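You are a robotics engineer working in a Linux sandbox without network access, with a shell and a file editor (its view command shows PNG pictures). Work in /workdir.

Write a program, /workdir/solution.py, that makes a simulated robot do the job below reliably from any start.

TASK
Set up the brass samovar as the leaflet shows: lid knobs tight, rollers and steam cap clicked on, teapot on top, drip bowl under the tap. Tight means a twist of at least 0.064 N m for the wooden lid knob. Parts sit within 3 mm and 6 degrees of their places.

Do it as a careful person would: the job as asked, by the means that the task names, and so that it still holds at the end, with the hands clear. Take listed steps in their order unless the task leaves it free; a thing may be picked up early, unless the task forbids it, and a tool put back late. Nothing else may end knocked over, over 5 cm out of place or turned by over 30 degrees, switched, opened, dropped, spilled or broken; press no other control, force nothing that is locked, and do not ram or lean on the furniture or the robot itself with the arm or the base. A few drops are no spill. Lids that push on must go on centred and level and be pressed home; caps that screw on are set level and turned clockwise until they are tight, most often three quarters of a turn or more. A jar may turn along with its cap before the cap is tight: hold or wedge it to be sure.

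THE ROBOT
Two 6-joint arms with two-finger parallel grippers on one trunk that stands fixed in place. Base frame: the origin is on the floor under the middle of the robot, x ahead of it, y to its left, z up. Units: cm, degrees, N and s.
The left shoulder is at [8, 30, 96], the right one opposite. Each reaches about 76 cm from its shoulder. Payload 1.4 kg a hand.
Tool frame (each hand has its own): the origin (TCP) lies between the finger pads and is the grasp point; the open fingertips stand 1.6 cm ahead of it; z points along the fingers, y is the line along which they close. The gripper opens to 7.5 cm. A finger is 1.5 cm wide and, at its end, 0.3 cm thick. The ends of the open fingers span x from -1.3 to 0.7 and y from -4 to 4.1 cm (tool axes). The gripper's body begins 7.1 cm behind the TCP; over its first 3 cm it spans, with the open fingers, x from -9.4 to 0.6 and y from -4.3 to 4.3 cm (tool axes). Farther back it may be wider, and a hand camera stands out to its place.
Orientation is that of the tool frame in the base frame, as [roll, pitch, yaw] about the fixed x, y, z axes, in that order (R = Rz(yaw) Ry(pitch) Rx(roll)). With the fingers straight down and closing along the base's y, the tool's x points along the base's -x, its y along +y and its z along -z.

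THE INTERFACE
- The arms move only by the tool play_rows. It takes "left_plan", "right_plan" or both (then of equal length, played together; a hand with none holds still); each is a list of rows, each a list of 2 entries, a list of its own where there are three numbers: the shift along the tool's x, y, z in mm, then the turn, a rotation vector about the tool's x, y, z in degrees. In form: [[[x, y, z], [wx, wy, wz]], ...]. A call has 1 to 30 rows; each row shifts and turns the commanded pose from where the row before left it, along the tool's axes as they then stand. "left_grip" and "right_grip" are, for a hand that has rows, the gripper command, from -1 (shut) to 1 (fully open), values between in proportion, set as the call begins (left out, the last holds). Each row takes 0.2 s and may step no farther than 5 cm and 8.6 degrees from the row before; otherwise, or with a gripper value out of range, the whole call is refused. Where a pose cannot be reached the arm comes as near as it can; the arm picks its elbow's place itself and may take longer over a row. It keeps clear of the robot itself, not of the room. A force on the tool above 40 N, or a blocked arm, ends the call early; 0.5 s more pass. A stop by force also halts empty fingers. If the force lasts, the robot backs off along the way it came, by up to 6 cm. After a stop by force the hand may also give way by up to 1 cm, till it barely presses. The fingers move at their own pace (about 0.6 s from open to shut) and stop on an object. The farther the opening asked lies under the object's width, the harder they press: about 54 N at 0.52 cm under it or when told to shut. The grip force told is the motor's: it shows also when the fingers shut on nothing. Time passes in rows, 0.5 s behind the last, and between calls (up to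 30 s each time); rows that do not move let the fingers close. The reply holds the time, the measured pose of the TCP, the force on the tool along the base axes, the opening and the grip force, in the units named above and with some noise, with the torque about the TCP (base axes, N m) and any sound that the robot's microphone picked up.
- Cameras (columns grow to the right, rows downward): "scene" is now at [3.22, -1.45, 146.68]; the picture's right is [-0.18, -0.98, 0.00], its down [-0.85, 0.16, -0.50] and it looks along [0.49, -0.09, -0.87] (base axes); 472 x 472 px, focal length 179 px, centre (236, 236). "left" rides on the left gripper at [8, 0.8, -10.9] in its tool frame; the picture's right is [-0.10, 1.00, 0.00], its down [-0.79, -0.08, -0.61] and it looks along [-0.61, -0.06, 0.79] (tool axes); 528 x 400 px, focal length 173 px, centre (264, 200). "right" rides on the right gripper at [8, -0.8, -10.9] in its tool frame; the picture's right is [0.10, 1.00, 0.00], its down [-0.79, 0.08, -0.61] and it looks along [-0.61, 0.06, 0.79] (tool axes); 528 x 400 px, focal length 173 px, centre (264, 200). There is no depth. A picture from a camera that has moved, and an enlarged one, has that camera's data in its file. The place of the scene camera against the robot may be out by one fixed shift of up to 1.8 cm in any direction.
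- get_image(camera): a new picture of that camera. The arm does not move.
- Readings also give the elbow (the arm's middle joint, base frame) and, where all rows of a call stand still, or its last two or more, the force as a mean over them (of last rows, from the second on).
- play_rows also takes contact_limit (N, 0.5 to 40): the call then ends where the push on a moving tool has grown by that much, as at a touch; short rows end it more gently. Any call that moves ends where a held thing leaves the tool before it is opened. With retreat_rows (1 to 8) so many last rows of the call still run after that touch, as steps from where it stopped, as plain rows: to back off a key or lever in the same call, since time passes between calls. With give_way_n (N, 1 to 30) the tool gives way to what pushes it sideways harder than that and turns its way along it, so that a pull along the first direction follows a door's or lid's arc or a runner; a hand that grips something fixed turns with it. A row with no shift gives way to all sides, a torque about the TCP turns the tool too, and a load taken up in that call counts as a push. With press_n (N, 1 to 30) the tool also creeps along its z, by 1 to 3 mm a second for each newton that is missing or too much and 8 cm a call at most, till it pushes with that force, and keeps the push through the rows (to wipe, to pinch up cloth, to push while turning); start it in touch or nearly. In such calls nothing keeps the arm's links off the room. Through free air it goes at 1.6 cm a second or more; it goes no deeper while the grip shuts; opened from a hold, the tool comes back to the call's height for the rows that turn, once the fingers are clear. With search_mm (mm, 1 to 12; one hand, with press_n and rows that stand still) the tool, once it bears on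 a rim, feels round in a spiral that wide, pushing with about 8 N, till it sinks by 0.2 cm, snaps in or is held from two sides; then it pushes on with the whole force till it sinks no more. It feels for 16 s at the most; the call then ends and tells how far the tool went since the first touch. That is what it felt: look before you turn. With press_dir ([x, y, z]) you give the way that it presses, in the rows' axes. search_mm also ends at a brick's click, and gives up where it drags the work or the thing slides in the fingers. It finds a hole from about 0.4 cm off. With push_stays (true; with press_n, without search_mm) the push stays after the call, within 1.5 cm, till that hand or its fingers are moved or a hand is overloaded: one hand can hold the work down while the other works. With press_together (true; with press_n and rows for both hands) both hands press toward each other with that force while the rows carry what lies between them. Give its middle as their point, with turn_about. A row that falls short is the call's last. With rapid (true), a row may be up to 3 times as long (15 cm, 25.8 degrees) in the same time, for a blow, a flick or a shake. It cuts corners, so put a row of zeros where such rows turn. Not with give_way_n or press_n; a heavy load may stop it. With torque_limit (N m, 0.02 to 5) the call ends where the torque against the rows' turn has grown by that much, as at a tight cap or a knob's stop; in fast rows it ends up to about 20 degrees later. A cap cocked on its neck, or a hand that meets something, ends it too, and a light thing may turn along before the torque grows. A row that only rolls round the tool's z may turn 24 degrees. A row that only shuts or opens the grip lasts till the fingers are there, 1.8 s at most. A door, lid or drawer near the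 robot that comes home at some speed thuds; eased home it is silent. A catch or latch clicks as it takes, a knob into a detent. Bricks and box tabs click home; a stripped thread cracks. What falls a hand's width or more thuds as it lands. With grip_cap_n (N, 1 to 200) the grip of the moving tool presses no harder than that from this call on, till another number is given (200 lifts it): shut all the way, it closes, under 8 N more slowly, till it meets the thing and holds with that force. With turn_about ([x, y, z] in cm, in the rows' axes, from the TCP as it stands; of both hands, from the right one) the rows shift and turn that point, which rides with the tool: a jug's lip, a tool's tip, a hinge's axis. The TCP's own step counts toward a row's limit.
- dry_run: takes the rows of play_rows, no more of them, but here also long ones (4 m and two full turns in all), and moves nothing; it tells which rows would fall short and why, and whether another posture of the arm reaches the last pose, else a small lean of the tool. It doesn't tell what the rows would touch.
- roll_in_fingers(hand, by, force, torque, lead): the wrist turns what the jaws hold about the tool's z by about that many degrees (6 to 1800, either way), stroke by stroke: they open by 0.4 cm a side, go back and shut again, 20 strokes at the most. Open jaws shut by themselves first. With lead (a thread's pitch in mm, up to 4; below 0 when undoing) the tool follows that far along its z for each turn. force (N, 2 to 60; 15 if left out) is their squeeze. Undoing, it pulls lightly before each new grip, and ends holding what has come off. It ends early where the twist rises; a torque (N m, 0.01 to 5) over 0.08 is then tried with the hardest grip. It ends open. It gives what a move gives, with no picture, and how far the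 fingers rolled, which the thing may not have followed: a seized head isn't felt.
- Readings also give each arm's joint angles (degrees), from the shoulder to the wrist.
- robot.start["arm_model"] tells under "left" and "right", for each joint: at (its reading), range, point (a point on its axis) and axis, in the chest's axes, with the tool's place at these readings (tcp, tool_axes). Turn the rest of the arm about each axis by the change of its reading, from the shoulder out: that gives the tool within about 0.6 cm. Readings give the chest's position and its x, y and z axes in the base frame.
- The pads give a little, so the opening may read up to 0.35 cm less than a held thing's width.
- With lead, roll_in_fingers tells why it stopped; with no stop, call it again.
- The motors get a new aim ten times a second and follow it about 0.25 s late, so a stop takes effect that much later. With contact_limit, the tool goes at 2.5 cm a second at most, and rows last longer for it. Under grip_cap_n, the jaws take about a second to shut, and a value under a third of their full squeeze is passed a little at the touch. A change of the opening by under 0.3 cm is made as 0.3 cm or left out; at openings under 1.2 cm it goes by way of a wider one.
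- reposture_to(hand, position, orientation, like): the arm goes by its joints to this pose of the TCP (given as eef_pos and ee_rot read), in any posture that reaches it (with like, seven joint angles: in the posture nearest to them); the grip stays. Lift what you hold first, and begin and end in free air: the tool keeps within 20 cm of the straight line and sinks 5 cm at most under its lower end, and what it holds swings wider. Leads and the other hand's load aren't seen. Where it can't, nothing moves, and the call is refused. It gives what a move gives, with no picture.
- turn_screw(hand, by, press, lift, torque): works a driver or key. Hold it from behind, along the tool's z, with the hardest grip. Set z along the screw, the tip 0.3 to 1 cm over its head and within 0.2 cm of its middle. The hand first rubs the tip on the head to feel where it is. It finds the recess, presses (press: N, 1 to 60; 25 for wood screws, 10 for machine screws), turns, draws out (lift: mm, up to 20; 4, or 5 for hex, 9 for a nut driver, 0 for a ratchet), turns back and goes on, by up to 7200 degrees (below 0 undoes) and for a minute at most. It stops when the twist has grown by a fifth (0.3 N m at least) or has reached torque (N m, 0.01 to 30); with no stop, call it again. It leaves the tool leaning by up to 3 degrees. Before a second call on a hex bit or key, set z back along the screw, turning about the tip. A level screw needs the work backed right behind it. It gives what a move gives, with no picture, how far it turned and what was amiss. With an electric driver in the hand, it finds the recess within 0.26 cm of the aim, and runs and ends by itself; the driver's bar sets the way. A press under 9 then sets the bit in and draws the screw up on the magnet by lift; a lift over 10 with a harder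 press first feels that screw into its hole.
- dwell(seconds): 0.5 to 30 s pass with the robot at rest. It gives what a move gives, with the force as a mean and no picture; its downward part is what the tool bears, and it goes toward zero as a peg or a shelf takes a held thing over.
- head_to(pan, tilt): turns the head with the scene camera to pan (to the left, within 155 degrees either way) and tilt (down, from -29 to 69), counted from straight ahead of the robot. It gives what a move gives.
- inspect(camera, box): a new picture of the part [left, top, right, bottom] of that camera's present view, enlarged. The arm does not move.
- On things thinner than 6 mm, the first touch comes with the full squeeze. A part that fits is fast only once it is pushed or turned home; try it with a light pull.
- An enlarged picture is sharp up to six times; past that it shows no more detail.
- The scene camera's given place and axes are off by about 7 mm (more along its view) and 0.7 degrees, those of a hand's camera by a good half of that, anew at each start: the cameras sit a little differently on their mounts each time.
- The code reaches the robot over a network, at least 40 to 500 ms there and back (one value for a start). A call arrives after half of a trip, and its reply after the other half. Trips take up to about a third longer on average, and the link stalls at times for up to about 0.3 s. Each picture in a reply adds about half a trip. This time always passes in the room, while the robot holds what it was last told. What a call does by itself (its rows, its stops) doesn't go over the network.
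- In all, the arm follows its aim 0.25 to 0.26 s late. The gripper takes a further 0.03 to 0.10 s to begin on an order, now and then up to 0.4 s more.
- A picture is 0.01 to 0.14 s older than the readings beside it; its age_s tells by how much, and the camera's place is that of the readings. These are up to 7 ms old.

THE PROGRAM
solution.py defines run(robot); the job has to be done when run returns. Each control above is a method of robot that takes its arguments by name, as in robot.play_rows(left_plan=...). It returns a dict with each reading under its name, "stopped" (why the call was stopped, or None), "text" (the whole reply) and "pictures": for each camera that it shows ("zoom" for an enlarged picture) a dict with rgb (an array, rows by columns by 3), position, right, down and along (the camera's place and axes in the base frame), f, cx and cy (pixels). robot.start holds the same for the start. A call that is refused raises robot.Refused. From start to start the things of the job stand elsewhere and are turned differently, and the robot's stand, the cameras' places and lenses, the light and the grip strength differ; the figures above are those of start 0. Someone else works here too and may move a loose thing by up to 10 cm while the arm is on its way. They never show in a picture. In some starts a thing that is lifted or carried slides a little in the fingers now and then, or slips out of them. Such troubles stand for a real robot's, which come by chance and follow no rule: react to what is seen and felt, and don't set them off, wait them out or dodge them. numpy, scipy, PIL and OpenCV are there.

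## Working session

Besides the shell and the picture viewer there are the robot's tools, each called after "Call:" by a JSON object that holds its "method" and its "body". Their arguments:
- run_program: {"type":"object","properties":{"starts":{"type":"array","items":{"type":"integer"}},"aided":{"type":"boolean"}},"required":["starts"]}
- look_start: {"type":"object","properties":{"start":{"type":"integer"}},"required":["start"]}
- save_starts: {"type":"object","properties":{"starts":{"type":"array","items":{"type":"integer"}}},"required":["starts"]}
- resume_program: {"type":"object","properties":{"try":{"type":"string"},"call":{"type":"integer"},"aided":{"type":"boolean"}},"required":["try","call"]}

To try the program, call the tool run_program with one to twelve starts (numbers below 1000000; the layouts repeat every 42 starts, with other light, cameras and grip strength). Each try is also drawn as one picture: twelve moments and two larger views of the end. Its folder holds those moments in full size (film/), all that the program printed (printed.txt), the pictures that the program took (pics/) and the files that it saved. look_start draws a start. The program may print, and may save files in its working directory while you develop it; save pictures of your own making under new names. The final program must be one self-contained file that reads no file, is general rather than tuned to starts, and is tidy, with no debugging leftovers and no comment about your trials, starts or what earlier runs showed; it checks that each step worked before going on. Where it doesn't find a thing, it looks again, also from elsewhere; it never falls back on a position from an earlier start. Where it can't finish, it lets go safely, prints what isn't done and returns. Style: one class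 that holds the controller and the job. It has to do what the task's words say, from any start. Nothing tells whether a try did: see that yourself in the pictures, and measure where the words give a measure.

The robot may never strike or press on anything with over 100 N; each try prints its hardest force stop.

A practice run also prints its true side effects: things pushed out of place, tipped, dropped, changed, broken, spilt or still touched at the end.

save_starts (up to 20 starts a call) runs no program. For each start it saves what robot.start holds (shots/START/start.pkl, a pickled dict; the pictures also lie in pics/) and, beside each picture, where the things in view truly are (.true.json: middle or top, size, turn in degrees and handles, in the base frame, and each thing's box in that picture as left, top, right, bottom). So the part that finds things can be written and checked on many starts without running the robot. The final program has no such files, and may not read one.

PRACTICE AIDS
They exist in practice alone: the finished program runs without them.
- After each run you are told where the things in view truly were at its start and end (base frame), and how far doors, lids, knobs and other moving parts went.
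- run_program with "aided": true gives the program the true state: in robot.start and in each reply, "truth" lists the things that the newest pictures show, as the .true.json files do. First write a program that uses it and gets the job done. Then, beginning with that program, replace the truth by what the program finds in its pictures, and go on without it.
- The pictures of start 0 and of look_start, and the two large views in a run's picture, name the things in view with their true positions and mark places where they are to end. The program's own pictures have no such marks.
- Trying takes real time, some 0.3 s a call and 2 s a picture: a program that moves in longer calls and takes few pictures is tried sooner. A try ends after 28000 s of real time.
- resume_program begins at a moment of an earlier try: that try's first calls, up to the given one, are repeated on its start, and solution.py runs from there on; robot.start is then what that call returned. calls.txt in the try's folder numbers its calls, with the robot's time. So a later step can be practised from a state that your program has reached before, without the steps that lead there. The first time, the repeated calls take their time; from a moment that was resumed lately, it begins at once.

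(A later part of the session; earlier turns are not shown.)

```bash
cd /workdir && cat src/i_plan.py src/e_arm.py
```

```text
    # ------------------------------------------------------------ planning

    def obstacles(self, *but):
        """A search tree over the surfaces of all that stands on the table."""
        things = [self.samovar, self.leaflet] + [part for part in self.parts if part not in but
                                                 and not any(part.carried_by(arm.hand) for arm in self.arms)]
        stand = apply(self.boards[0].T, CUTTING_BOARD.surface[CUTTING_BOARD.surface[:, 2] > 1])
        return cKDTree(np.vstack([apply(thing.world, thing.shape.surface) for thing in things] + [stand]))

    def gaps(self, points, radii, tree):
        """How far spheres are from the things, the furniture and the robot's trunk (2 cm at most).

        Fingertips may brush the table and the boards.
        """
        length, half = TABLE_SIZE[0], TABLE_SIZE[1] / 2
        local = apply(inv(self.table.T), points)
        local[..., 1] = abs(local[..., 1])
        gaps = [box_distance(local, (0, 0, -60), (length, half, 0)), box_distance(local, (0, half + 6, -60), (length, 200, 28)),
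                box_distance(points, (-8, -42, 0), (16.5, 42, 89.5)), box_distance(points, (-12, -8, 0), (6, 8, 160))]
        gaps += [box_distance(apply(inv(board.T), points), (*-BOARD_HALF, -9), (*BOARD_HALF, 1)) for board in self.boards]
        gaps = np.min(gaps, 0) + 0.1
        for chosen in (radii < 1.1, radii >= 1.1):
            if chosen.any():
                found = tree.query(points[:, chosen], distance_upper_bound=radii[chosen].max() + 2)[0]
                gaps[:, chosen] = np.minimum(gaps[:, chosen], found)
        return np.minimum(gaps - radii, 2)

    def clearance(self, arm, q, width, tree):
        """The least gap at each posture: of the fingers, and of the rest of the arm."""
        gaps, count = self.gaps(*arm.spheres(q, width), tree), 2 * len(arm.FINGER_SPHERES)
        return gaps[:, :count].min(1), gaps[:, count:].min(1)

    def apart(self, arm, q, posture=None):
        """How far the arm keeps from the other, as that stands or at the posture, beyond what the robot asks for."""
        other, thinned = self.other(arm), np.r_[0:2 * len(arm.FINGER_SPHERES):4, 2 * len(arm.FINGER_SPHERES) - 1, -29:0]
        points, radii = arm.spheres(q, arm.width)
        centres, sizes = other.spheres((other.q if posture is None else posture)[None], other.width)
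        gaps = norm(points[:, thinned, None] - centres[0, thinned], axis=-1) - sizes[thinned] - radii[thinned, None]
        return gaps.min((1, 2)) - 2

    def path_clearance(self, arm, path, tree):
        """The least gap at each posture, of the arm and what it holds."""
        gaps = *self.clearance(arm, path, arm.width, tree), self.apart(arm, path)
        if arm.held:
            surface, T = arm.held.shape.surface, arm.place(path) @ arm.held.T
            points = surface[::len(surface) // 100 + 1] @ T[:, :3, :3].swapaxes(1, 2) + T[:, None, :3, 3]
            gaps += (self.gaps(points, np.zeros(points.shape[1]), tree).min(1),)
        return np.min(gaps, 0)

    def route(self, arm, goal):
        """The corners of a clear way to the goal's joint angles; ways grow at random from both ends till two meet."""
        tree, ends = self.obstacles(), np.array([arm.q, goal])
        near, margin, ways = self.path_clearance(arm, ends, tree), 1.7, ([ends[:1]], [ends[1:]])

        def clear(a, b):
            path = np.linspace(a, b, int(abs(b - a).max() / 1.5) + 3)
            needed = np.minimum((near - 0.3 + abs(path[:, None] - ends).max(-1) / 12).min(1), margin)
            return all((self.path_clearance(arm, path[k::4], tree) >= needed[k::4]).all() for k in (2, 0, 1, 3) if k < len(path))

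        if clear(*ends):
            return [goal]
        for k in range(1500):
            own, others, margin = ways[k % 2], ways[1 - k % 2], np.interp(k, (150, 700), (1.7, 1.0))
            way = own[RANDOM.integers(len(own))] if k % 3 else own[0]
            toward = way[-1] + (others[0][0] - way[-1]) * max(RANDOM.uniform(-0.3, 0.6), 0)
            shift = (RANDOM.normal(size=3) / 2.5 + Z * RANDOM.random()) * min(6 + k / 10, 16)
            q = arm.reach(shifted(arm.place(toward), shift)) + RANDOM.normal(size=6) * np.r_[0, 0, 0, 1, 1, 2] * min(k / 10, 12)
            if arm.room(q) > 3 and clear(way[-1], q):
                own.append(np.vstack([way, q]))
                rest = min(others, key=lambda other: abs(other[-1] - q).max())
                if clear(q, rest[-1]):
                    corners = list(np.vstack([own[-1], rest[::-1]])[::-1 if k % 2 else 1])
                    for i in range(len(corners) - 2, 0, -1):
                        if clear(corners[i - 1], corners[i + 1]):
                            del corners[i]
                    return corners[1:]
        raise Failed(f'no clear way for the {arm.name} arm')

    def reach_costs(self, arm, tools, widths, offsets, tree, leeway=0.0):
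        """The cost of bringing the tool to each of the poses by way of the offsets; infinite where it can't."""
        q = np.array([arm.reach(shifted(tools, offset)) for offset in [np.zeros(3), *offsets]])
        room = arm.room(q).min(0)
        stretch = np.maximum(56 - np.nan_to_num(q[..., 2]).min(0), 0) / 14
        costs = np.where(room > 6 - 15 * leeway, 3 * np.maximum(1 - room / 20, 0) ** 2 + stretch ** 2, np.inf)
        for k, posture in enumerate(q):
            left = np.isfinite(costs)
            if left.any():
                fingers, rest = self.clearance(arm, posture[left], widths[left], tree)
                tight = np.maximum(1 - fingers / 0.5, 0) ** 2 + 2 * np.maximum(1 - rest / 1.2, 0) ** 2 + 0.5 - rest / 4
                costs[left] += np.where((fingers > -0.03 - leeway) & (rest > -leeway), tight * (0.2 if k else 1), np.inf)
        low = np.maximum(TABLE_HEIGHT + 8 - (tools @ np.r_[8, 0, -10.9, 1])[:, 2], 0)
        return costs + 0.5 * (1 + tools[:, 2, 2]) + tools[:, 2, 1] ** 2 + low / 4 + np.maximum(low - 4.5, 0)

    def pressing(self, arm, q):
        """The way to press a part home at this posture, and how hard the arm can press that way.

        The push leans to the samovar's foot, lest that tip, and along the fingers where the wrist needs it.
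        """
        tool = arm.place(q)
        down = unit((self.samovar.T[:3, 3] - apply(tool, Z)) * [0.5, 0.5, 1])
        ways = [unit(down + k * tool[:3, 2] * [1, 1, 0]) for k in (0, 0.12, 0.24)]
        way = max(ways, key=lambda way: min(arm.strength(q, way), CLICK_FORCE))
        return way, arm.strength(q, way)

    def weakness(self, arm, tools, costs):
        """The further cost of poses at which the arm may be too weak to make a part click."""
        strengths = [self.pressing(arm, q)[1] if cost < 12 else 0 for q, cost in zip(arm.reach(tools), costs)]
        return np.maximum(CLICK_FORCE - np.array(strengths), 0) / 2

    def hold_costs(self, kind, T, offsets, wanted=True, clicks=False):
        """For each arm and hold of a part at T: the cost, and the tool's pose, of the best of its twins."""
        tools = T @ kind.twins @ kind.tools[:, None]
        surface = apply(T, kind.shape.surface)
        tree = cKDTree(np.vstack([self.scene.data[norm(self.scene.data - T[:3, 3], axis=1) < 35], surface]))
        widths = np.repeat([grip.opening for grip in kind.grips], len(kind.twins)).reshape(tools.shape[:2])
        costs = np.full((2,) + widths.shape, np.inf)
        for arm, cost, chosen in zip(self.arms, costs, np.broadcast_to(wanted, costs.shape[:2])):
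            chosen = chosen[:, None] & (tools[..., 2, 2] < 0.15)
            cost[chosen] = self.reach_costs(arm, tools[chosen], widths[chosen], offsets, tree)
            if clicks:
                cost[chosen] += self.weakness(arm, tools[chosen], cost[chosen])
        return costs.min(2), tools[np.arange(len(tools)), costs.argmin(2)]

    def free_spots(self, part):
        """Places on free and level ground where the part may be put down."""
        x, y = self.samovar.T[:2, 3]
        spots = np.stack(np.meshgrid(np.arange(26, 54.), y + np.arange(-24, 32.), 0), -1).reshape(-1, 3)
        spots[:, 2], reach = self.floor(spots), part.shape.reach
        foot = 0.75 * reach + 1
        free = self.scene.query(spots + Z)[0] - reach
        good = ((self.floor(spots, foot) == self.floor(spots, -foot)) & (free > 1.2)
                & (apply(inv(self.table.T), spots)[:, 0] > reach + 3))
        chosen = []
        for spot in spots[good][np.argsort((0.04 * norm(spots[:, :2] - [38, 0], axis=1) - np.minimum(free, 5))[good])]:
            if all(norm(spot - other) > 9 for other in chosen):
                chosen.append(spot)
        return chosen[:4]

    def stops(self, part):
        """Poses in which the part may be put down for a new grip."""
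        return [shifted(part.kind.resting(tilt, yaw), spot) for spot in self.free_spots(part)
                for tilt in part.kind.stops for yaw in part.kind.yaws(tilt, 30)]

    def plan(self, part, seat=None):
        """The next leg of a part's best way to its seat, or anywhere: cost, arm, hold, tool at the start, and the stop or None."""
        kind, lift, self.scene = part.kind, [LIFT * Z], self.obstacles(part)
        start, tools = self.hold_costs(kind, part.T, lift)
        start += np.array([grip.cost for grip in kind.grips]) + part.setbacks
        end = np.min([self.hold_costs(kind, T, way, clicks=seat.fixing == 'click')[0] + cost
                      for T, way, cost in self.goals(seat)], 0) if seat else 0
        totals, stops = [start + end], [None]
        if seat and totals[0].min() > 3.5 and np.isfinite(start.min()):
            stops += self.stops(part)
            middle = np.array([self.hold_costs(kind, T, lift)[0] for T in stops[1:]]).reshape(-1, *start.shape)
            onward = (middle + end).min((1, 2), initial=np.inf) + 3
            second = (middle + onward[:, None, None]).min(0, initial=np.inf)
            onward = np.minimum(onward, (middle + second).min((1, 2), initial=np.inf) + 3)
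            totals += list(start + middle + onward[:, None, None])
        stop, side, hold = np.unravel_index(np.argmin(totals), np.shape(totals))
        return np.min(totals), self.arms[side], hold, tools[side, hold], stops[stop]

    def held_costs(self, arm, poses, offsets):
        """The cost of bringing what the arm holds to each of the poses."""
        widths = np.full(len(poses), arm.grasp.opening)
        return self.reach_costs(arm, poses @ inv(arm.held.T), widths, offsets, self.obstacles(), 0.3)

    def best_twin(self, arm, goals):
        """Of the poses that look like those of the goals, the one to which the held part is best brought, and the way."""
        twins = arm.held.kind.twins
        costs = np.array([self.held_costs(arm, T @ twins, way) + cost for T, way, cost in goals])
        if not np.isfinite(costs.min()):
            arm.chances = 0
            raise Failed(f'the {arm.held.kind.name} lies badly in the fingers')
        goal, twin = np.unravel_index(costs.argmin(), costs.shape)
        return goals[goal][0] @ twins[twin], goals[goal][1]

    def easy_stop(self, arm):
        """Where the held part is best put down: on free ground, and as nearly at rest as the hand can get it."""
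        part, self.scene = arm.held, self.obstacles()
        poses = (spins(np.arange(0, 360, 20))[:, None] @ joint((0, 0, 0), 1, np.arange(90, 230, 4)) @ part.T).reshape(-1, 4, 4)
        lean = abs(np.degrees(np.arccos(poses[:, 2, 2].clip(-1, 1)))[:, None] - part.kind.stops).min(1)
        poses[:, :2, 3] = -poses[:, :2, :3] @ part.shape.middle
        poses[:, 2, 3] = -(poses[:, 2, :3] @ part.shape.surface.T).min(1)
        for rise in (0, 1):
            stops = np.vstack([shifted(poses, spot + rise * Z) for spot in self.free_spots(part)])
            costs = self.held_costs(arm, stops, [LIFT * Z]) + np.resize(lean, len(stops)) / 2
            if np.isfinite(costs.min()):
                return stops[costs.argmin()]
        raise Failed(f'there is no place to put the {part.kind.name} down')

    def stroke(self, knob):
        """The best arm to turn a knob, and the tool's poses along its clockwise stroke, seen from the knob's seat."""
        tree, place, best = self.obstacles(knob), pose(self.goal(knob.seat)[:3, 3]), (np.inf, None, None)
        outward = unit((knob.middle - knob.parent.middle) * [1, 1, 0])
        for arm, pitch in itertools.product(self.arms, range(30, 75, 5)):
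            tools = spins(np.arange(360, 0, -5)) @ TURNING.tool(pitch, 1)
            costs = self.reach_costs(arm, place @ tools, np.full(72, TURNING.opening), [], tree)
            lean, bend = np.nan_to_num(arm.reach(place @ tools)[:, 1:3]).T
            costs += np.maximum(70 - bend, 0) / 30
            for start, length in itertools.product(range(72), (7, 10, 13, 16)):
                steps = np.arange(start, start + length) % 72
                cost = costs[steps].max() + np.ptp(lean[steps]) / 15 + abs(tools[steps, :3, 1] @ outward).min()
                best = min(best, (cost + pitch / 120 + 30 / length, arm, tools[steps]), key=first)
        if not best[1]:
            raise Failed(f'there is no room to turn the {knob.seat.name}')
        return best[1:]

    def carrier(self, seat):
        return next((part for part in self.parts if part.kind is seat.carrier), self.samovar)

    def ways(self, seat):
        return seat.ways @ self.samovar.T[:3, :3].T

    def goal(self, seat):
        T = self.carrier(seat).world @ seat.T
        return pose(T[:3, 3], self.samovar.T[:3, :3]) if seat.kind.period else T

    def goals(self, seat):
        """The poses in which a part may be let go on its seat, each with a way there and a cost."""
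        return [(self.goal(seat) @ upright((0, 0, 0), yaw), way, 1.5 * bool(yaw) + abs(yaw) / 40)
                for yaw in (0, *seat.askew) for way in self.ways(seat)]


# ---------------------------------------------------------------- an arm

def joint(offset, axis, degrees):
    """Poses at an offset, turned about x, y or z (0, 1, 2) by each of the angles."""
    T = np.tile(pose(offset), np.shape(degrees) + (1, 1))
    i, j = (axis + 1) % 3, (axis + 2) % 3
    T[..., i, i] = T[..., j, j] = np.cos(np.radians(degrees))
    T[..., j, i] = np.sin(np.radians(degrees))
    T[..., i, j] = -T[..., j, i]
    return T


class Arm:
    """One arm's kinematics, and what has been learnt of how its true joints differ from their readings.

    Joint angles are true ones unless they are called readings. The errors are a Kalman filter's state:
    joint offsets, joint flex under load, a twist of the base, and one of the tool that fades with travel.
    """
    LOW, HIGH = np.array([-148, -88, 16, -88, 2, -118]), np.array([173, 118, 175, 88, 178, 118])
    PARKED = np.array([-66, -8, 92, 78, 90, 0.])
    FLANGE = pose((16.63, 0, -4.4), turn(Y * 90))
    WEIGHTS = ((1, (0, 0, 13), 12), (2, (12, 0, 5), 9), (3, (4, 0, 2), 4.5), (4, (3, 0, 0), 4), (5, (8, 0, 0), 6))
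    FRICTION = np.array([0.25, 0.17, 0.08, 0.52, 0.44, 0.38])
    SLIP = np.array([0.16, 0.35, 0.45, 0.35, 0.3, 0.7])
    STIFFNESS = np.radians([80, 80, 80, 10, 10, 10])
    FLEX, FLEX_DOUBT = np.array([0, 0, 0, 0, 0, 0.]), np.array([0.01, 0.3, 0.3, 1, 1, 1])
    LOCAL_DOUBT = np.array([0.1, 0.1, 0.1, 0.2, 0.2, 0.2])

    # Spheres (x, y, z, radius) that cover the links, the gripper's body and a finger.
    LINK_SPHERES = {1: [(0, 0, 13, 6), (0, 0, 20, 6)], 2: [(6.1 * k, 0, 1.5 * k, 5.5) for k in range(5)],
                    3: [(7.4, 0, 6.3, 5.2), (7.4, 0, 0, 4.5)]}
    PALM_SPHERES = np.array([(x, y, -7.6, 2.3) for x in (-8.2, -5.7, -3.2, -0.7) for y in (-3, 0, 3)]
                            + [(-4.4, 0, z, 3.8) for z in (-11, -14, -17, -20)]
                            + [(-8.5, 0, -10, 2.4), (2, 0, -13.5, 1.8), (5.3, 0, -13, 1.8), (8.7, 0, -11.8, 1.9)])
    FINGER_SPHERES = finger_spheres()

    def __init__(self, name):
        self.name, self.side = name, 1 if name == 'left' else -1
        self.shoulder = np.array([6, 30 * self.side, 96])
        self.errors = np.r_[np.zeros(6), self.FLEX, np.zeros(12)]
        self.doubt = np.diag(np.r_[[2.0] * 6, self.FLEX_DOUBT, 1.2, 1.2, 0.4, 0.3, 0.3, 1, self.LOCAL_DOUBT] ** 2)
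        self.readings = self.command = self.held = self.grasp = self.twin = None
        self.push, self.bias, self.chances = np.zeros(3), np.zeros(6), 0
        self.hand = Frame(np.eye(4), PALM)
        self.camera = Frame(np.eye(4), parent=self.hand)
        self.fingers = [Frame(np.eye(4), shape, self.hand) for shape in FINGERS]
        self.limbs = Frame(np.eye(4), FOREARM), Frame(np.eye(4), WRIST)

    def links(self, q):
        """The frames of the six links and of the tool."""
        q, s = np.moveaxis(np.asarray(q, float), -1, 0), self.side
        steps = (joint(self.shoulder, 2, -s * q[0]), joint((2, 0, 0), 1, q[1]), joint((0, 0, 26.4), 1, q[2] - 90),
                 joint((24.5, 0, 6), 1, q[3]), joint((7.4, 0, 0), 2, s * (q[4] - 90)), joint((0, 0, 0), 0, -s * q[5]),
                 self.FLANGE)
        return list(itertools.accumulate(steps, np.matmul))

    def angles(self, T):
        """The joint angles that put the tool at the poses; NaN where none do."""
        wrist = T @ inv(self.FLANGE)
        x, y, z = np.moveaxis(wrist[..., :3, 3] - self.shoulder, -1, 0)
        pan = np.arctan2(y, x)
        R = joint((0, 0, 0), 2, -np.degrees(pan)) @ wrist
        pitch, roll = np.arctan2(-R[..., 2, 0], R[..., 0, 0]), np.arctan2(-R[..., 1, 2], R[..., 1, 1])
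        u, v = np.hypot(x, y) - 2 - 7.4 * np.cos(pitch), z + 7.4 * np.sin(pitch)
        with np.errstate(invalid='ignore'):
            lean = np.pi / 2 - np.arctan2(v, u) - np.arccos((60.71 + u * u + v * v) / (52.8 * np.hypot(u, v)))
        fore = np.arctan2(6, 24.5) - np.arctan2(v - 26.4 * np.cos(lean), u - 26.4 * np.sin(lean))
        yaw = np.arcsin(np.clip(R[..., 1, 0], -1, 1))
        return np.degrees(np.stack([-self.side * pan, lean, fore - lean + np.pi / 2, pitch - fore,
                                    np.pi / 2 + self.side * yaw, -self.side * roll], -1))

    def jacobian(self, q):
        """The tool's shift and turn (base axes) for a degree of each joint."""
        links, s = self.links(q), self.side
        axes = [sign * link[:3, k] for link, k, sign in zip(links, (2, 1, 1, 1, 2, 0), (-s, 1, 1, 1, s, -s))]
        return np.array([np.r_[np.radians(np.cross(a, links[6][:3, 3] - link[:3, 3])), a]
                         for a, link in zip(axes, links)]).T

    def torques(self, q, force):
        """The joint torques, in N m, that go with a force at the tool."""
        return np.degrees(force @ self.jacobian(q)[:3]) / 100

    def weight(self, q):
        """The torques that the arm's own weight puts on the joints."""
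        links, J = self.links(q), self.jacobian(q)
        total = np.zeros(6)
        for k, middle, newtons in self.WEIGHTS:
            rise = np.degrees(J[2]) + np.cross(J[3:].T, apply(links[k], middle) - links[6][:3, 3])[:, 2]
            total[:k + 1] -= newtons * rise[:k + 1] / 100
        return total

    def strength(self, q, way):
        """The hardest push in a direction; any harder, and a joint gives so far that the arm counts as blocked."""
        return 12 / abs(self.torques(q, way) / self.STIFFNESS).max()

    def friction(self, q):
        """The degrees by which each joint trails its command."""
        return self.FRICTION + 0.09 * abs(self.weight(q))

    def true_angles(self, readings, errors=None):
        errors = self.errors if errors is None else errors
        return readings + errors[:6] + errors[6:12] * self.weight(readings)

    def as_readings(self, q):
        guess = 2 * q - self.true_angles(q)
        return guess + q - self.true_angles(guess)

    def _base(self, errors):
        return pose(self.shoulder) @ untwist(errors[12:18]) @ pose(-self.shoulder)

    def place(self, q, errors=None):
        """Where the tool truly is at these joint angles."""
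        errors = self.errors if errors is None else errors
        return self._base(errors) @ self.links(q)[6] @ untwist(errors[18:])

    def reach(self, T):
        """The joint angles that truly put the tool at the poses."""
        return self.angles(inv(self._base(self.errors)) @ T @ inv(untwist(self.errors[18:])))

    def room(self, q):
        """How many degrees the joints have left to their nearest limit."""
        readings = q - self.errors[:6]
        return np.nan_to_num(np.minimum(readings - self.LOW, self.HIGH - readings).min(-1), nan=-99)

    def spheres(self, q, width):
        """Centres and radii of the spheres that cover the arm; the fingers' come first."""
        finger = self.FINGER_SPHERES + np.c_[0, 1, 0, 0] * np.reshape(width, (-1, 1, 1)) / 2
        palm = self.PALM_SPHERES.copy()
        palm[-1, 1] = 0.8 * self.side
        links, base, tool = self.links(q), self._base(self.errors), self.place(q)
        groups = [(tool, finger), (tool, finger * [1, -1, 1, 1]), (tool, palm[None])]
        groups += [(base @ links[k], np.array([spheres])) for k, spheres in self.LINK_SPHERES.items()]
        return (np.hstack([local[..., :3] @ T[:, :3, :3].swapaxes(1, 2) + T[:, None, :3, 3] for T, local in groups]),
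                np.concatenate([local[0, :, 3] for _, local in groups]))

    def opened_to(self, width):
        self.width = width
        for side, finger in zip((-1, 1), self.fingers):
            finger.T = pose(Y * side * width / 2)

    def moved_to(self, readings):
        if self.readings is not None:
            fade = np.r_[np.ones(18), [np.exp(-max(norm(readings - self.readings) - 0.3, 0) / 40)] * 6]
            self.errors *= fade
            self.doubt = self.doubt * np.outer(fade, fade) + np.diag((1 - fade ** 2) * np.r_[[0] * 18, self.LOCAL_DOUBT] ** 2)
        self.readings, self.q = readings, self.true_angles(readings)
        self.hand.T = self.expected = self.place(self.q)
        for limb, link in zip(self.limbs, self.links(self.q)[2:]):
            limb.T = self._base(self.errors) @ link

    def _sensitivity(self):
        nudged = self.errors + 1e-3 * np.eye(24)
        return np.array([twist(inv(self.expected) @ self.place(self.true_angles(self.readings, e), e))
                         for e in nudged]).T / 1e-3

    def hand_doubt(self):
        H = self._sensitivity()
        return H @ self.doubt @ H.T

    def learn(self, covariance):
        """Takes in a fit that has moved the hand's frame and left it with this covariance."""
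        H, seen = self._sensitivity(), self.hand.T
        before = H @ self.doubt @ H.T
        gain = self.doubt @ H.T @ inv(before)
        for _ in range(2):
            self.errors = self.errors + gain @ twist(inv(self.expected) @ seen)
            self.moved_to(self.readings)
        self.doubt = self.doubt - gain @ (before - covariance) @ gain.T
```

```bash
cd /workdir && cat src/g_see.py src/d_fit.py
```

```text
    # ------------------------------------------------------------ seeing the table

    def floor(self, points, reach=0.0):
        """The height of the table or board under the points, or within reach of them."""
        height = np.full(np.shape(points)[:-1], TABLE_HEIGHT)
        for board in self.boards:
            height += (np.abs(apply(inv(board.T), points)[..., :2]) - BOARD_HALF).max(-1) < reach
        return height

    def mosaic(self, arm=None):
        """The table as a hand sees it, or else the head, put together from enlarged pictures."""
        name, camera = (arm.name, arm.camera) if arm else ('scene', self.head)
        lens = Picture(self.robot.start['pictures'][name], camera)
        side, low, high = lens.size // (3 if arm else 6), np.zeros(2, int), lens.size
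        if not arm:
            corners = lens.project(np.array(list(itertools.product((18, 78), (-72, 58), (74, 82)))))[0].astype(int)
            low, high = corners.min(0), corners.max(0)
        span = np.minimum(-((low - high) // side), lens.size // side) * side
        low = np.clip(low, 0, lens.size - span)
        us, vs = map(range, low, low + span, side)
        tiles = [[self.enlarged(name, np.r_[u, v, side + [u, v]]) for u in us] for v in vs]
        rgb = np.vstack([np.hstack([tile['rgb'] for tile in row]) for row in tiles])
        return Picture(dict(tiles[0][0], rgb=rgb), camera)

    def enlarged(self, name, box):
        return self.robot.inspect(camera=name, box=[int(edge) for edge in box])['pictures']['zoom']

    def locate_fixture(self, picture, shape, xs, ys, yaws, step):
        """The best place for an upright thing within the ranges, block by block."""
        best = -1, None
        for x, y in itertools.product(np.arange(xs[0] + 7, xs[1] + 7, 14), np.arange(ys[0] + 7, ys[1] + 7, 14)):
            for yaw in yaws:
                thing = Frame(upright((x, y, TABLE_HEIGHT), yaw), shape)
                picture.things = [thing]
                score = snap([picture], thing, grid_moves(thing.T, (7, 7, 0, 0, 0, 4), (step, step, 1, 1, 1, 2)), step)
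                best = max(best, (score, thing), key=first)
        return best[1]

    def find_fixtures(self, picture):
        """Finds the samovar, the boards, the table and the leaflet, and by them the head camera's true pose."""
        coarse = picture.cut(np.array([50, 0, TABLE_HEIGHT]), 200, [], 3)
        self.samovar = self.locate_fixture(coarse, SAMOVAR, (32, 74), (-28, 14), (-9, 0, 9), 0.5)
        x, y = self.samovar.T[:2, 3]
        self.boards = [self.locate_fixture(coarse, shape, (x - 22, x + 6), (y + side - 14, y + side + 14), (-9, 0, 9), 0.6)
                       for shape, side in ((CUTTING_BOARD, 29), (GREEN_BOARD, -29))]
        self.table = self.locate_fixture(coarse, TABLE, (x - 38, x - 10), (y - 14, y + 14), (0,), 0.7)
        coarse.things = picture.things = [self.samovar, *self.boards, self.table]
        free = {thing: [1, 1, 0, 0, 0, 2] for thing in picture.things}
        fit([coarse], {self.head: [1.3, 1.3, 1.5, 0.7, 0.7, 0.7], **free}, (1, 0.7, 0.5, 0.3))
        for thing in picture.things:
            search([coarse], thing, [0.4, 0.4, 0, 0, 0, 1.5], (0.4, 0.2), 500)
        fit([picture], {self.head: [1.3, 1.3, 1.5, 0.7, 0.7, 0.7], **free}, (0.4, 0.25, 0.15, 0.1, 0.06),
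            {self.head: np.eye(4)})
        if min(picture.support(thing)[0] for thing in picture.things[:3]) < 0.45:
            raise Failed('the samovar and its boards were not found')
        x, y = self.boards[0].T[:2, 3]
        self.leaflet = self.locate_fixture(coarse, LEAFLET, (x + 8, x + 36), (y - 12, y + 16), (-18, -9, 0, 9, 18), 0.7)
        self.fixtures = picture.things + [self.leaflet]

    def aloft(self, part):
        return part.middle[2] > TABLE_HEIGHT + 7

    def resting_doubt(self, part, shift, yaw):
        """How far a part's pose may be off, given that it rests on the table or leans on a board's edge."""
        if self.aloft(part):
            return doubt_about(part, (shift, shift, shift), (4, 4, yaw))
        spread = self.floor(apply(part.world, part.shape.surface[::20]))
        if spread.min() < spread.max():
            return doubt_about(part, (shift, shift, 1.5 * shift), (35 * shift, 35 * shift, yaw))
        lean = 0.5 if abs(part.world[2, 2]) > 0.7 else 4
        return doubt_about(part, (shift, shift, 0.06), (lean, lean, yaw))

    def ground(self, part, picture):
        """Moves a part that seems to float over the table, or to be sunk in it, along the line of sight."""
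        points, ray = apply(part.world, part.shape.surface), part.middle - picture.camera.world[:3, 3]
        rise = np.clip(0, (self.floor(points, -0.4) - points[:, 2]).max(), (self.floor(points, 0.3) - points[:, 2]).max())
        if not self.aloft(part):
            part.move(pose(rise * ray / min(ray[2], -0.4 * norm(ray))))

    def guesses(self, picture, kind, spots):
        """The likeliest poses of a kind of part at the spots, by its colour and its edges."""
        size = int(kind.shape.reach * picture.f / norm(spots.mean(0) - picture.camera.world[:3, 3])) + 1
        share = cv2.blur(picture.coloured(kind.colour).astype(np.float32), (size, size))
        spots = spots[picture.sample(share, spots + Z * min(kind.shape.middle[2], 0.6 * kind.shape.reach)) > 0.1]
        blocks, found = np.floor(spots[:, :2] / 9) @ [1, 1000], []
        for block in np.unique(blocks):
            here = spots[blocks == block]
            for tilt in kind.rests:
                for yaw in kind.yaws(tilt, 360 if kind is LID else 20):
                    part = Part(kind, shifted(kind.resting(tilt, yaw), here.mean(0)))
                    picture.things, picture.screens = [part], []
                    found.append((snap([picture], part, untwist(np.c_[here - here.mean(0), 0 * here]), 0.2), part))
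        chosen = []
        for _, part in sorted(found, key=first, reverse=True):
            near = [other for other in chosen if norm(other.middle - part.middle) < 0.7 * kind.shape.reach]
            if len(near) < 3 and all(angle_between(other.T[:3, 2], part.T[:3, 2]) > 50 for other in near):
                chosen.append(part)
        return chosen[:8]

    def refine(self, pictures, part):
        """Fits a guess closely and returns how sure it is."""
        views = [picture.cut(part.middle, part.shape.reach + 1.5, [part]) for picture in pictures]
        search(views, part, self.resting_doubt(part, 0.25, 8), (0.2, 0.12, 0.07), 600)
        for shift in (0.25, 0.1):
            self.ground(part, pictures[0])
            fit(views, {part: self.resting_doubt(part, shift, 8)}, (0.6 * shift, 0.08))
        if part.kind.period and part.T[2, 2] > 0.7:
            tries, start = [], part.T
            for yaw in np.arange(0, part.kind.period, 4):
                part.T = start @ upright((0, 0, 0), yaw)
                tries.append((sum(view.support(part)[0] for view in views), part.T))
            part.T = max(tries, key=first)[1]
            fit(views, {part: self.resting_doubt(part, 0.15, 4)}, (0.15, 0.08))
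        return np.average([view.score(part) for view in views], weights=[view.support(part)[1] + 1e-3 for view in views])

    def spots(self, picture, step):
        """A grid of the places on the table where a part would show in the picture."""
        xs, ys = np.arange(0.3, 50, step), np.arange(0.3 - TABLE_SIZE[1] / 2, TABLE_SIZE[1] / 2, step)
        spots = apply(self.table.T, np.stack(np.meshgrid(xs, ys, 0), -1).reshape(-1, 3))
        spots[:, 2] = self.floor(spots)
        return spots[picture.holds(picture.project(spots + Z)[0], 12) & ~picture.hidden(spots + 1.2 * Z) & (spots[:, 0] < 78)]

    def colour_cast(self, picture):
        """How far the light and the camera shift the table's colour."""
        return np.median(picture.sample(picture.chroma, self.spots(picture, 2)), 0) - [-0.13, -0.02]

    def refutations(self, part):
        """How often a closer look has shown no such part at its place."""
        return sum(other.kind is part.kind and norm(other.middle - part.middle) < 1.5 for other in self.refuted)

    def find_parts(self, picture):
        """Forgets the loose parts that the picture belies, and looks for those that are missing, the larger ones first."""
        picture.things, picture.screens = [], self.fixtures + self.parts
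        picture.cast = self.casts[picture.camera] = self.colour_cast(picture)
        near = 200 if picture.camera is self.head else 40
        for part in [part for part in self.parts if not part.parent and not self.aloft(part)]:
            in_view = picture.support(part)[1] > 30 and norm(part.middle - picture.camera.world[:3, 3]) < near
            if in_view and picture.score(part) < 0.4 and self.refine([picture], part) < 0.33:
                self.parts.remove(part)
        picture.screens = self.fixtures + self.parts
        spots = self.spots(picture, 0.3)
        spots = spots[norm(spots - picture.camera.world[:3, 3], axis=1) < near]
        coarse = picture.cut(spots.mean(0), 200, [], 2)
        for kind in dict.fromkeys(KINDS):
            wanted = KINDS.count(kind) - sum(part.kind is kind for part in self.parts)
            picture.screens = self.fixtures + self.parts
            scored = [(self.refine([picture], part) - 0.1 * self.refutations(part), part)
                      for part in (self.guesses(coarse, kind, spots) if wanted else [])]
            for score, part in sorted(scored, key=first, reverse=True):
                taken = cKDTree(np.vstack([apply(t.world, t.shape.surface) for t in self.parts + [self.samovar]]))
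                clash = (taken.query(apply(part.T, part.shape.surface[::5]), distance_upper_bound=0.3)[0] < 0.3).mean()
                if wanted and score > 0.36 and clash < 0.1:
                    self.parts.append(part)
                    picture.screens, wanted = [part], wanted - 1
                    spots = spots[~picture.hidden(spots + 0.7 * Z)]

# ---------------------------------------------------------------- fitting shapes to pictures

class Frame:
    """A pose that a fit may adjust: of a thing, a hand or a camera, carried by its parent."""

    def __init__(self, T, shape=None, parent=None):
        self.T, self.shape, self.parent = T.copy(), shape, parent

    @property
    def world(self):
        return self.T if self.parent is None else self.parent.world @ self.T

    @property
    def middle(self):
        return apply(self.world, self.shape.middle)

    def move(self, M):
        """Makes a move that is given in the base frame."""
        self.T = self.T @ inv(self.world) @ M @ self.world

    def carried_by(self, frame):
        return frame is self or (self.parent is not None and self.parent.carried_by(frame))


class Part(Frame):
    """A part of the job: loose, held (a hand is its parent) or set on a seat (its carrier is).

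    setbacks are, for each arm and hold, a cost that grows with each try, so that others get their turn.
    """

    def __init__(self, kind, T):
        super().__init__(T, kind.shape)
        self.kind, self.seat, self.turned, self.setbacks = kind, None, 0, np.zeros((2, len(kind.tools)))
        self.examined = self.checked = self.stalled = self.fast = False

    def attach(self, parent):
        self.T, self.parent = self.world if parent is None else inv(parent.world) @ self.world, parent

    def set(self, seat, carrier):
        self.attach(carrier)
        self.seat, self.turned, self.checked, self.fast = seat, 0, False, seat.fixing != 'screw'

    def unset(self):
        self.attach(None)
        self.seat, self.examined = None, False


def hidden_by(things, eye, points):
    hidden = np.zeros(len(points), bool)
    for thing in things if len(points) else []:
        local = inv(thing.world)
        hidden |= thing.shape.hides(apply(local, eye), apply(local, points))
    return hidden


class Picture:
    """One picture, the frame of its camera, and the things whose edges or bulk show in it."""

    def __init__(self, data, camera, things=(), screens=()):
        self.rgb, self.f = data['rgb'], data['f']
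        self.centre = np.array([data['cx'], data['cy']]) - 0.5
        self.size = np.array(self.rgb.shape[1::-1])
        self.camera, self.things, self.screens = camera, list(things), list(screens)
        self.cast = data.get('cast', np.zeros(2))
        self.smooth, self.maps = cv2.GaussianBlur(self.rgb.astype(np.float32), (0, 0), 0.9), {}
        # Edges are taken from the root of the brightness, so that those of dark things count too.
        lifted = cv2.GaussianBlur(24 * np.sqrt(self.rgb + np.float32(10)), (0, 0), 1.1)
        gx, gy = (cv2.Sobel(lifted, cv2.CV_32F, *d, scale=1 / 8) for d in ((1, 0), (0, 1)))
        self.tensor = np.dstack([(gx * gx).sum(2), (gx * gy).sum(2), (gy * gy).sum(2)])
        self.grain = 2 + 2 * np.sqrt(np.median((self.tensor[..., 0] + self.tensor[..., 2])[::4, ::4]))

    def cut(self, middle, radius, things, scale=1):
        """The part of the picture about a place, with other things in it."""
        pixel, depth = self.project(middle)
        low, high = (np.clip(pixel + k * radius * self.f / depth, [0, 0] + 8 * (k > 0) * np.ones(2), self.size - 8 * (k < 0))
                     .astype(int) for k in (-1, 1))
        high -= (high - low) % scale
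        rgb = cv2.resize(self.rgb[low[1]:high[1], low[0]:high[0]], tuple((high - low) // scale), interpolation=cv2.INTER_AREA)
        cx, cy = (self.centre + 0.5 - low) / scale
        return Picture(dict(rgb=rgb, f=self.f / scale, cx=cx, cy=cy, cast=self.cast), self.camera, things,
                       self.things + self.screens)

    def project(self, points):
        local = apply(inv(self.camera.world), points)
        return local[..., :2] / np.maximum(local[..., 2:], 1e-3) * self.f + self.centre, local[..., 2]

    def ray(self, pixel):
        return self.camera.world[:3, :3] @ unit(np.r_[(np.asarray(pixel) - self.centre) / self.f, 1])

    def holds(self, pixels, border=2):
        return ((pixels > border) & (pixels < self.size - 1 - border)).all(-1)

    def sample(self, image, points):
        """The image's values where the points show, for those in the picture."""
        pixels = self.project(points)[0]
        u, v = np.round(np.clip(pixels, 0, self.size - 1)).astype(int).T
        return (image[v, u].T * self.holds(pixels)).T

    @cached_property
    def chroma(self):
        return -np.diff(np.log(self.smooth + 8)).astype(np.float32)

    def coloured(self, colour):
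        red, yellow = np.moveaxis(self.chroma - self.cast, -1, 0)
        if colour == 'brass':
            return (yellow > 0.3 + 1.1 * np.maximum(red, 0)) & (red > -0.15)
        if colour == 'wood':
            return (red > 0.2) & (yellow < 0.95 * red)
        return (red > -0.07) & (red < 0.2) & (yellow < 0.3)

    def hidden(self, points, but=None):
        things = [thing for thing in dict.fromkeys(self.things + self.screens) if thing is not but]
        return hidden_by(things, self.camera.world[:3, 3], points)

    def edges(self, thing):
        """The thing's visible edge points: place, pixel, outward pixel normal, depth, outline or not."""
        T, eye = thing.world, self.camera.world[:3, 3]
        points, tangents, normals, outline = thing.shape.edges(apply(inv(T), eye))
        points, tangents, normals = apply(T, points), tangents @ T[:3, :3].T, normals @ T[:3, :3].T
        pixels, depth = self.project(points)
        along = self.project(points + 0.01 * tangents)[0] - pixels
        keep = self.holds(pixels) & (depth > 2) & (norm(along, axis=1) * depth > 0.002 * self.f)
        index = np.flatnonzero(keep)
        index = index[~self.hidden(points[index] + 0.03 * normals[index])]
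        # One point for every few pixels is enough.
        index = index[np.unique((pixels[index] // 3) @ [1, 1000], return_index=True)[1]]
        side = unit(along[index, ::-1] * [1, -1])
        outward = self.project(points[index] + 0.01 * normals[index])[0] - pixels[index]
        side *= np.where((side * outward).sum(1) < 0, -1, 1)[:, None]
        return points[index], pixels[index], side, depth[index], outline[index]

    def _strength(self, tensor, normals):
        xx, xy, yy = np.moveaxis(tensor, -1, 0)
        nx, ny = normals[..., 0], normals[..., 1]
        square = np.maximum(xx * nx * nx + 2 * xy * nx * ny + yy * ny * ny, 0)
        return np.maximum(np.sqrt(square) - 1.5 * np.sqrt(np.maximum(xx + yy - square, 0)), 0)

    def peaks(self, pixels, normals, span):
        """Edge peaks along each normal: their offsets in pixels and their weights from 0 to 1."""
        steps = np.arange(-span - 1, span + 2)
        grid = (pixels[:, None] + steps[:, None] * normals[:, None]).astype(np.float32)
        g = self._strength(cv2.remap(self.tensor, grid, None, cv2.INTER_LINEAR), normals[:, None])
        left, mid, right = g[:, :-2], g[:, 1:-1], g[:, 2:]
        offsets = steps[1:-1] + np.clip(0.5 * (right - left) / (2 * mid - left - right + 1e-6), -0.5, 0.5)
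        return offsets, np.where((mid >= left) & (mid > right), mid ** 2 / (mid ** 2 + self.grain ** 2), 0)

    def edge_maps(self, slack):
        """Edge weight in each of 12 directions, spread by the slack in pixels."""
        slack = int(round(slack))
        if slack not in self.maps:
            maps = []
            for angle in np.arange(12) * np.pi / 12:
                g = self._strength(self.tensor, np.array([np.cos(angle), np.sin(angle)], np.float32))
                g = g * g / (g * g + (1.5 * self.grain) ** 2)
                if slack:
                    g = cv2.dilate(g, cv2.getStructuringElement(cv2.MORPH_ELLIPSE, (2 * slack + 1,) * 2))
                    g = cv2.GaussianBlur(g, (0, 0), 0.6 * slack)
                maps.append(g - 0.6 * cv2.blur(g, (8 * slack + 15,) * 2))
            self.maps[slack] = np.array(maps, np.float32)
        return self.maps[slack]

    def support(self, thing, within=1.5):
        """How well the picture bears out the thing's edges, from 0 to 1, and how many were tried."""
        _, pixels, normals, depth, outline = self.edges(thing)
        if not len(pixels):
            return 0.0, 0
        within = np.maximum(within, 0.03 * self.f / depth)[:, None]
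        offsets, weights = self.peaks(pixels, normals, int(within.max()) + 2)
        best = (weights * np.exp(-0.5 * (offsets / within) ** 2)).max(1)
        return float(np.average(best, weights=np.where(outline, 1, 0.4))), len(pixels)

    def tint(self, part):
        """The share of the part's visible surface that has its colour."""
        points = apply(part.world, part.shape.surface[::len(part.shape.surface) // 200 + 1])
        points = points[self.holds(self.project(points)[0]) & ~self.hidden(points, but=part)]
        return float(self.sample(self.coloured(part.kind.colour), points).mean()) if len(points) else 0.0

    def score(self, part):
        """How sure it is, by edges and colour, that the part is there."""
        support, count = self.support(part)
        return support * min(1.0, 0.3 + self.tint(part)) * (count > 15)


def doubt_about(frame, shifts, turns):
    """A covariance in a thing's own axes, from deviations along and about the base's axes at its middle."""
    A = inv(adjoint(frame.world)) @ adjoint(pose(frame.middle))
    return A @ np.diag(np.maximum(np.r_[shifts, turns], 0.01) ** 2) @ A.T


def information(sigmas):
    sigmas = np.asarray(sigmas, float)
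    return inv(sigmas) if sigmas.ndim == 2 else np.diag(1 / np.maximum(sigmas, 1e-3) ** 2)


def fit(pictures, free, slacks=(0.3, 0.12, 0.05), priors=None):
    """Adjusts the free frames till the things' edges lie on those in the pictures.

    free maps each frame to its doubt: six standard deviations along and about its own axes, or a
    covariance. Each slack, in cm, is how far from the model a round looks for edges.
    Returns the covariance of each free frame.
    """
    frames = list(free)
    priors = {f: (priors or {}).get(f, f.T).copy() for f in frames}
    prior = np.zeros((6 * len(frames),) * 2)
    for i, frame in enumerate(frames):
        prior[6 * i:6 * i + 6, 6 * i:6 * i + 6] = information(free[frame])
    normal = prior
    for slack in slacks:
        terms, adjoints = [], [adjoint(f.world) for f in frames]
        for picture in pictures:
            for thing in picture.things:
                signs = [thing.carried_by(f) - picture.camera.carried_by(f) for f in frames]
                points, pixels, normals, depth, outline = picture.edges(thing) if any(signs) else [[]] * 5
                if len(points) < 4:
                    continue
                slope = np.c_[normals, -(normals * (pixels - picture.centre)).sum(1) / picture.f]
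                slope = (slope * (picture.f / depth)[:, None]) @ picture.camera.world[:3, :3].T
                rows = np.c_[slope, np.radians(np.cross(points, slope))]
                width = np.clip(slack * picture.f / depth, 0.9, 20)
                noise = np.hypot(0.5, 0.02 * picture.f / depth) * np.sqrt(np.maximum(len(points) / 40, 1))
                terms.append((np.hstack([s * rows @ A for s, A in zip(signs, adjoints)]), width,
                              np.where(outline, 1, 0.5) / noise ** 2,
                              *picture.peaks(pixels, normals, int(2.5 * width.max()) + 1)))
        drift = np.concatenate([twist(inv(priors[f]) @ f.T) for f in frames])
        step = np.zeros(len(prior))
        for narrowing in (1, 1, 1, 0.8, 0.65, 0.5, 0.5):
            normal, pull = prior.copy(), -prior @ drift
            for J, width, trust, offsets, weights in terms:
                width = np.maximum(width * narrowing, 0.8)
                likely = weights * np.exp(-0.5 * ((offsets - (J @ step)[:, None]) / width[:, None]) ** 2)
                total = likely.sum(1)
                target = (likely ** 2 * offsets).sum(1) / ((likely ** 2).sum(1) + 1e-30)
                w = trust * total / (total + 0.25)
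                normal += J.T @ (J * w[:, None])
                pull += J.T @ (w * target)
            step = np.linalg.solve(normal, pull)
        for i, frame in enumerate(frames):
            frame.T = frame.T @ untwist(step[6 * i:6 * i + 6])
    covariance = inv(normal)
    return {f: covariance[6 * i:6 * i + 6, 6 * i:6 * i + 6] for i, f in enumerate(frames)}


def sweep(pictures, frame, moves, slack):
    """Scores each of many small moves (4x4, base frame) of a frame by the edges in the pictures."""
    scores, total = np.zeros(len(moves)), 1e-9
    for picture in pictures:
        for thing in picture.things:
            sign = thing.carried_by(frame) - picture.camera.carried_by(frame)
            points, _, normals, depth, outline = picture.edges(thing) if sign else [[]] * 5
            if len(points) < 4:
                continue
            pick = np.unique(np.linspace(0, len(points) - 1, 150).astype(int))
            weights = np.where(outline[pick], 1, 0.5) * (len(points) / len(pick)) ** 0.5
            maps = picture.edge_maps(np.clip(slack * picture.f / np.median(depth), 0, 10))
            bins = np.round(np.arctan2(normals[pick, 1], normals[pick, 0]) * 12 / np.pi).astype(int) % 12
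            M = (inv(picture.camera.world) @ (moves if sign > 0 else inv(moves))).astype(np.float32)
            local = M[:, :3, :3] @ points[pick].T.astype(np.float32) + M[:, :3, 3:]
            scale = picture.f / np.maximum(local[:, 2], 0.5)
            u, v = ((local[:, k] * scale + picture.centre[k] + 0.5).astype(int) for k in (0, 1))
            inside = (u >= 0) & (v >= 0) & (u < picture.size[0]) & (v < picture.size[1])
            scores += (maps[bins, v * inside, u * inside] * inside) @ weights
            total += weights.sum()
    return scores / total


def grid_moves(T, extents, steps):
    """Moves (base frame) that shift and turn a pose through a grid in its own axes."""
    axes = [np.arange(-int(e / s + 1e-6), int(e / s + 1e-6) + 1) * s for e, s in zip(extents, steps)]
    return T @ untwist(np.stack(np.meshgrid(*axes, indexing='ij'), -1).reshape(-1, 6)) @ inv(T)


def snap(pictures, frame, moves, slack):
    """Makes the best of the moves."""
    scores = sweep(pictures, frame, moves, slack)
    frame.move(moves[scores.argmax()])
    return scores.max()


def search(pictures, frame, doubt, slacks, count=3000):
    """Finds where a frame's edges fit best within its doubt, by ever finer random tries."""
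    root, start = np.linalg.cholesky(inv(information(doubt))), frame.world
    best = np.zeros((1, 6))
    for k, slack in enumerate(slacks):
        tries = best[RANDOM.integers(len(best), size=count)] + RANDOM.normal(size=(count, 6)) * 1.2 * 0.4 ** k
        tries[:len(best)] = best
        scores = sweep(pictures, frame, start @ untwist(tries @ root.T) @ inv(frame.world), slack)
        best = tries[np.argsort(0.002 * (tries ** 2).sum(1) - scores)[:count // 100]]
        frame.move(start @ untwist(root @ best[0]) @ inv(frame.world))


def seek(pictures, part, doubt, margin=0.06):
    """Searches for a part within the doubt, and moves it if it fits better there by the margin; tells if it did."""
    views = [picture.cut(part.middle, 2 * part.shape.reach + 3, [part]) for picture in pictures]

    def support():
        values, counts = np.array([view.support(part) for view in views]).T
        return np.average(values, weights=counts + 1e-3)

    start, before = part.T, support()
    search(views, part, doubt, (0.25, 0.12, 0.06), 2500)
    fit(views, {part: doubt}, (0.1, 0.05), {part: start})
    better = support() > max(before + margin, 0.2)
    part.T = part.T if better else start
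    return better
```

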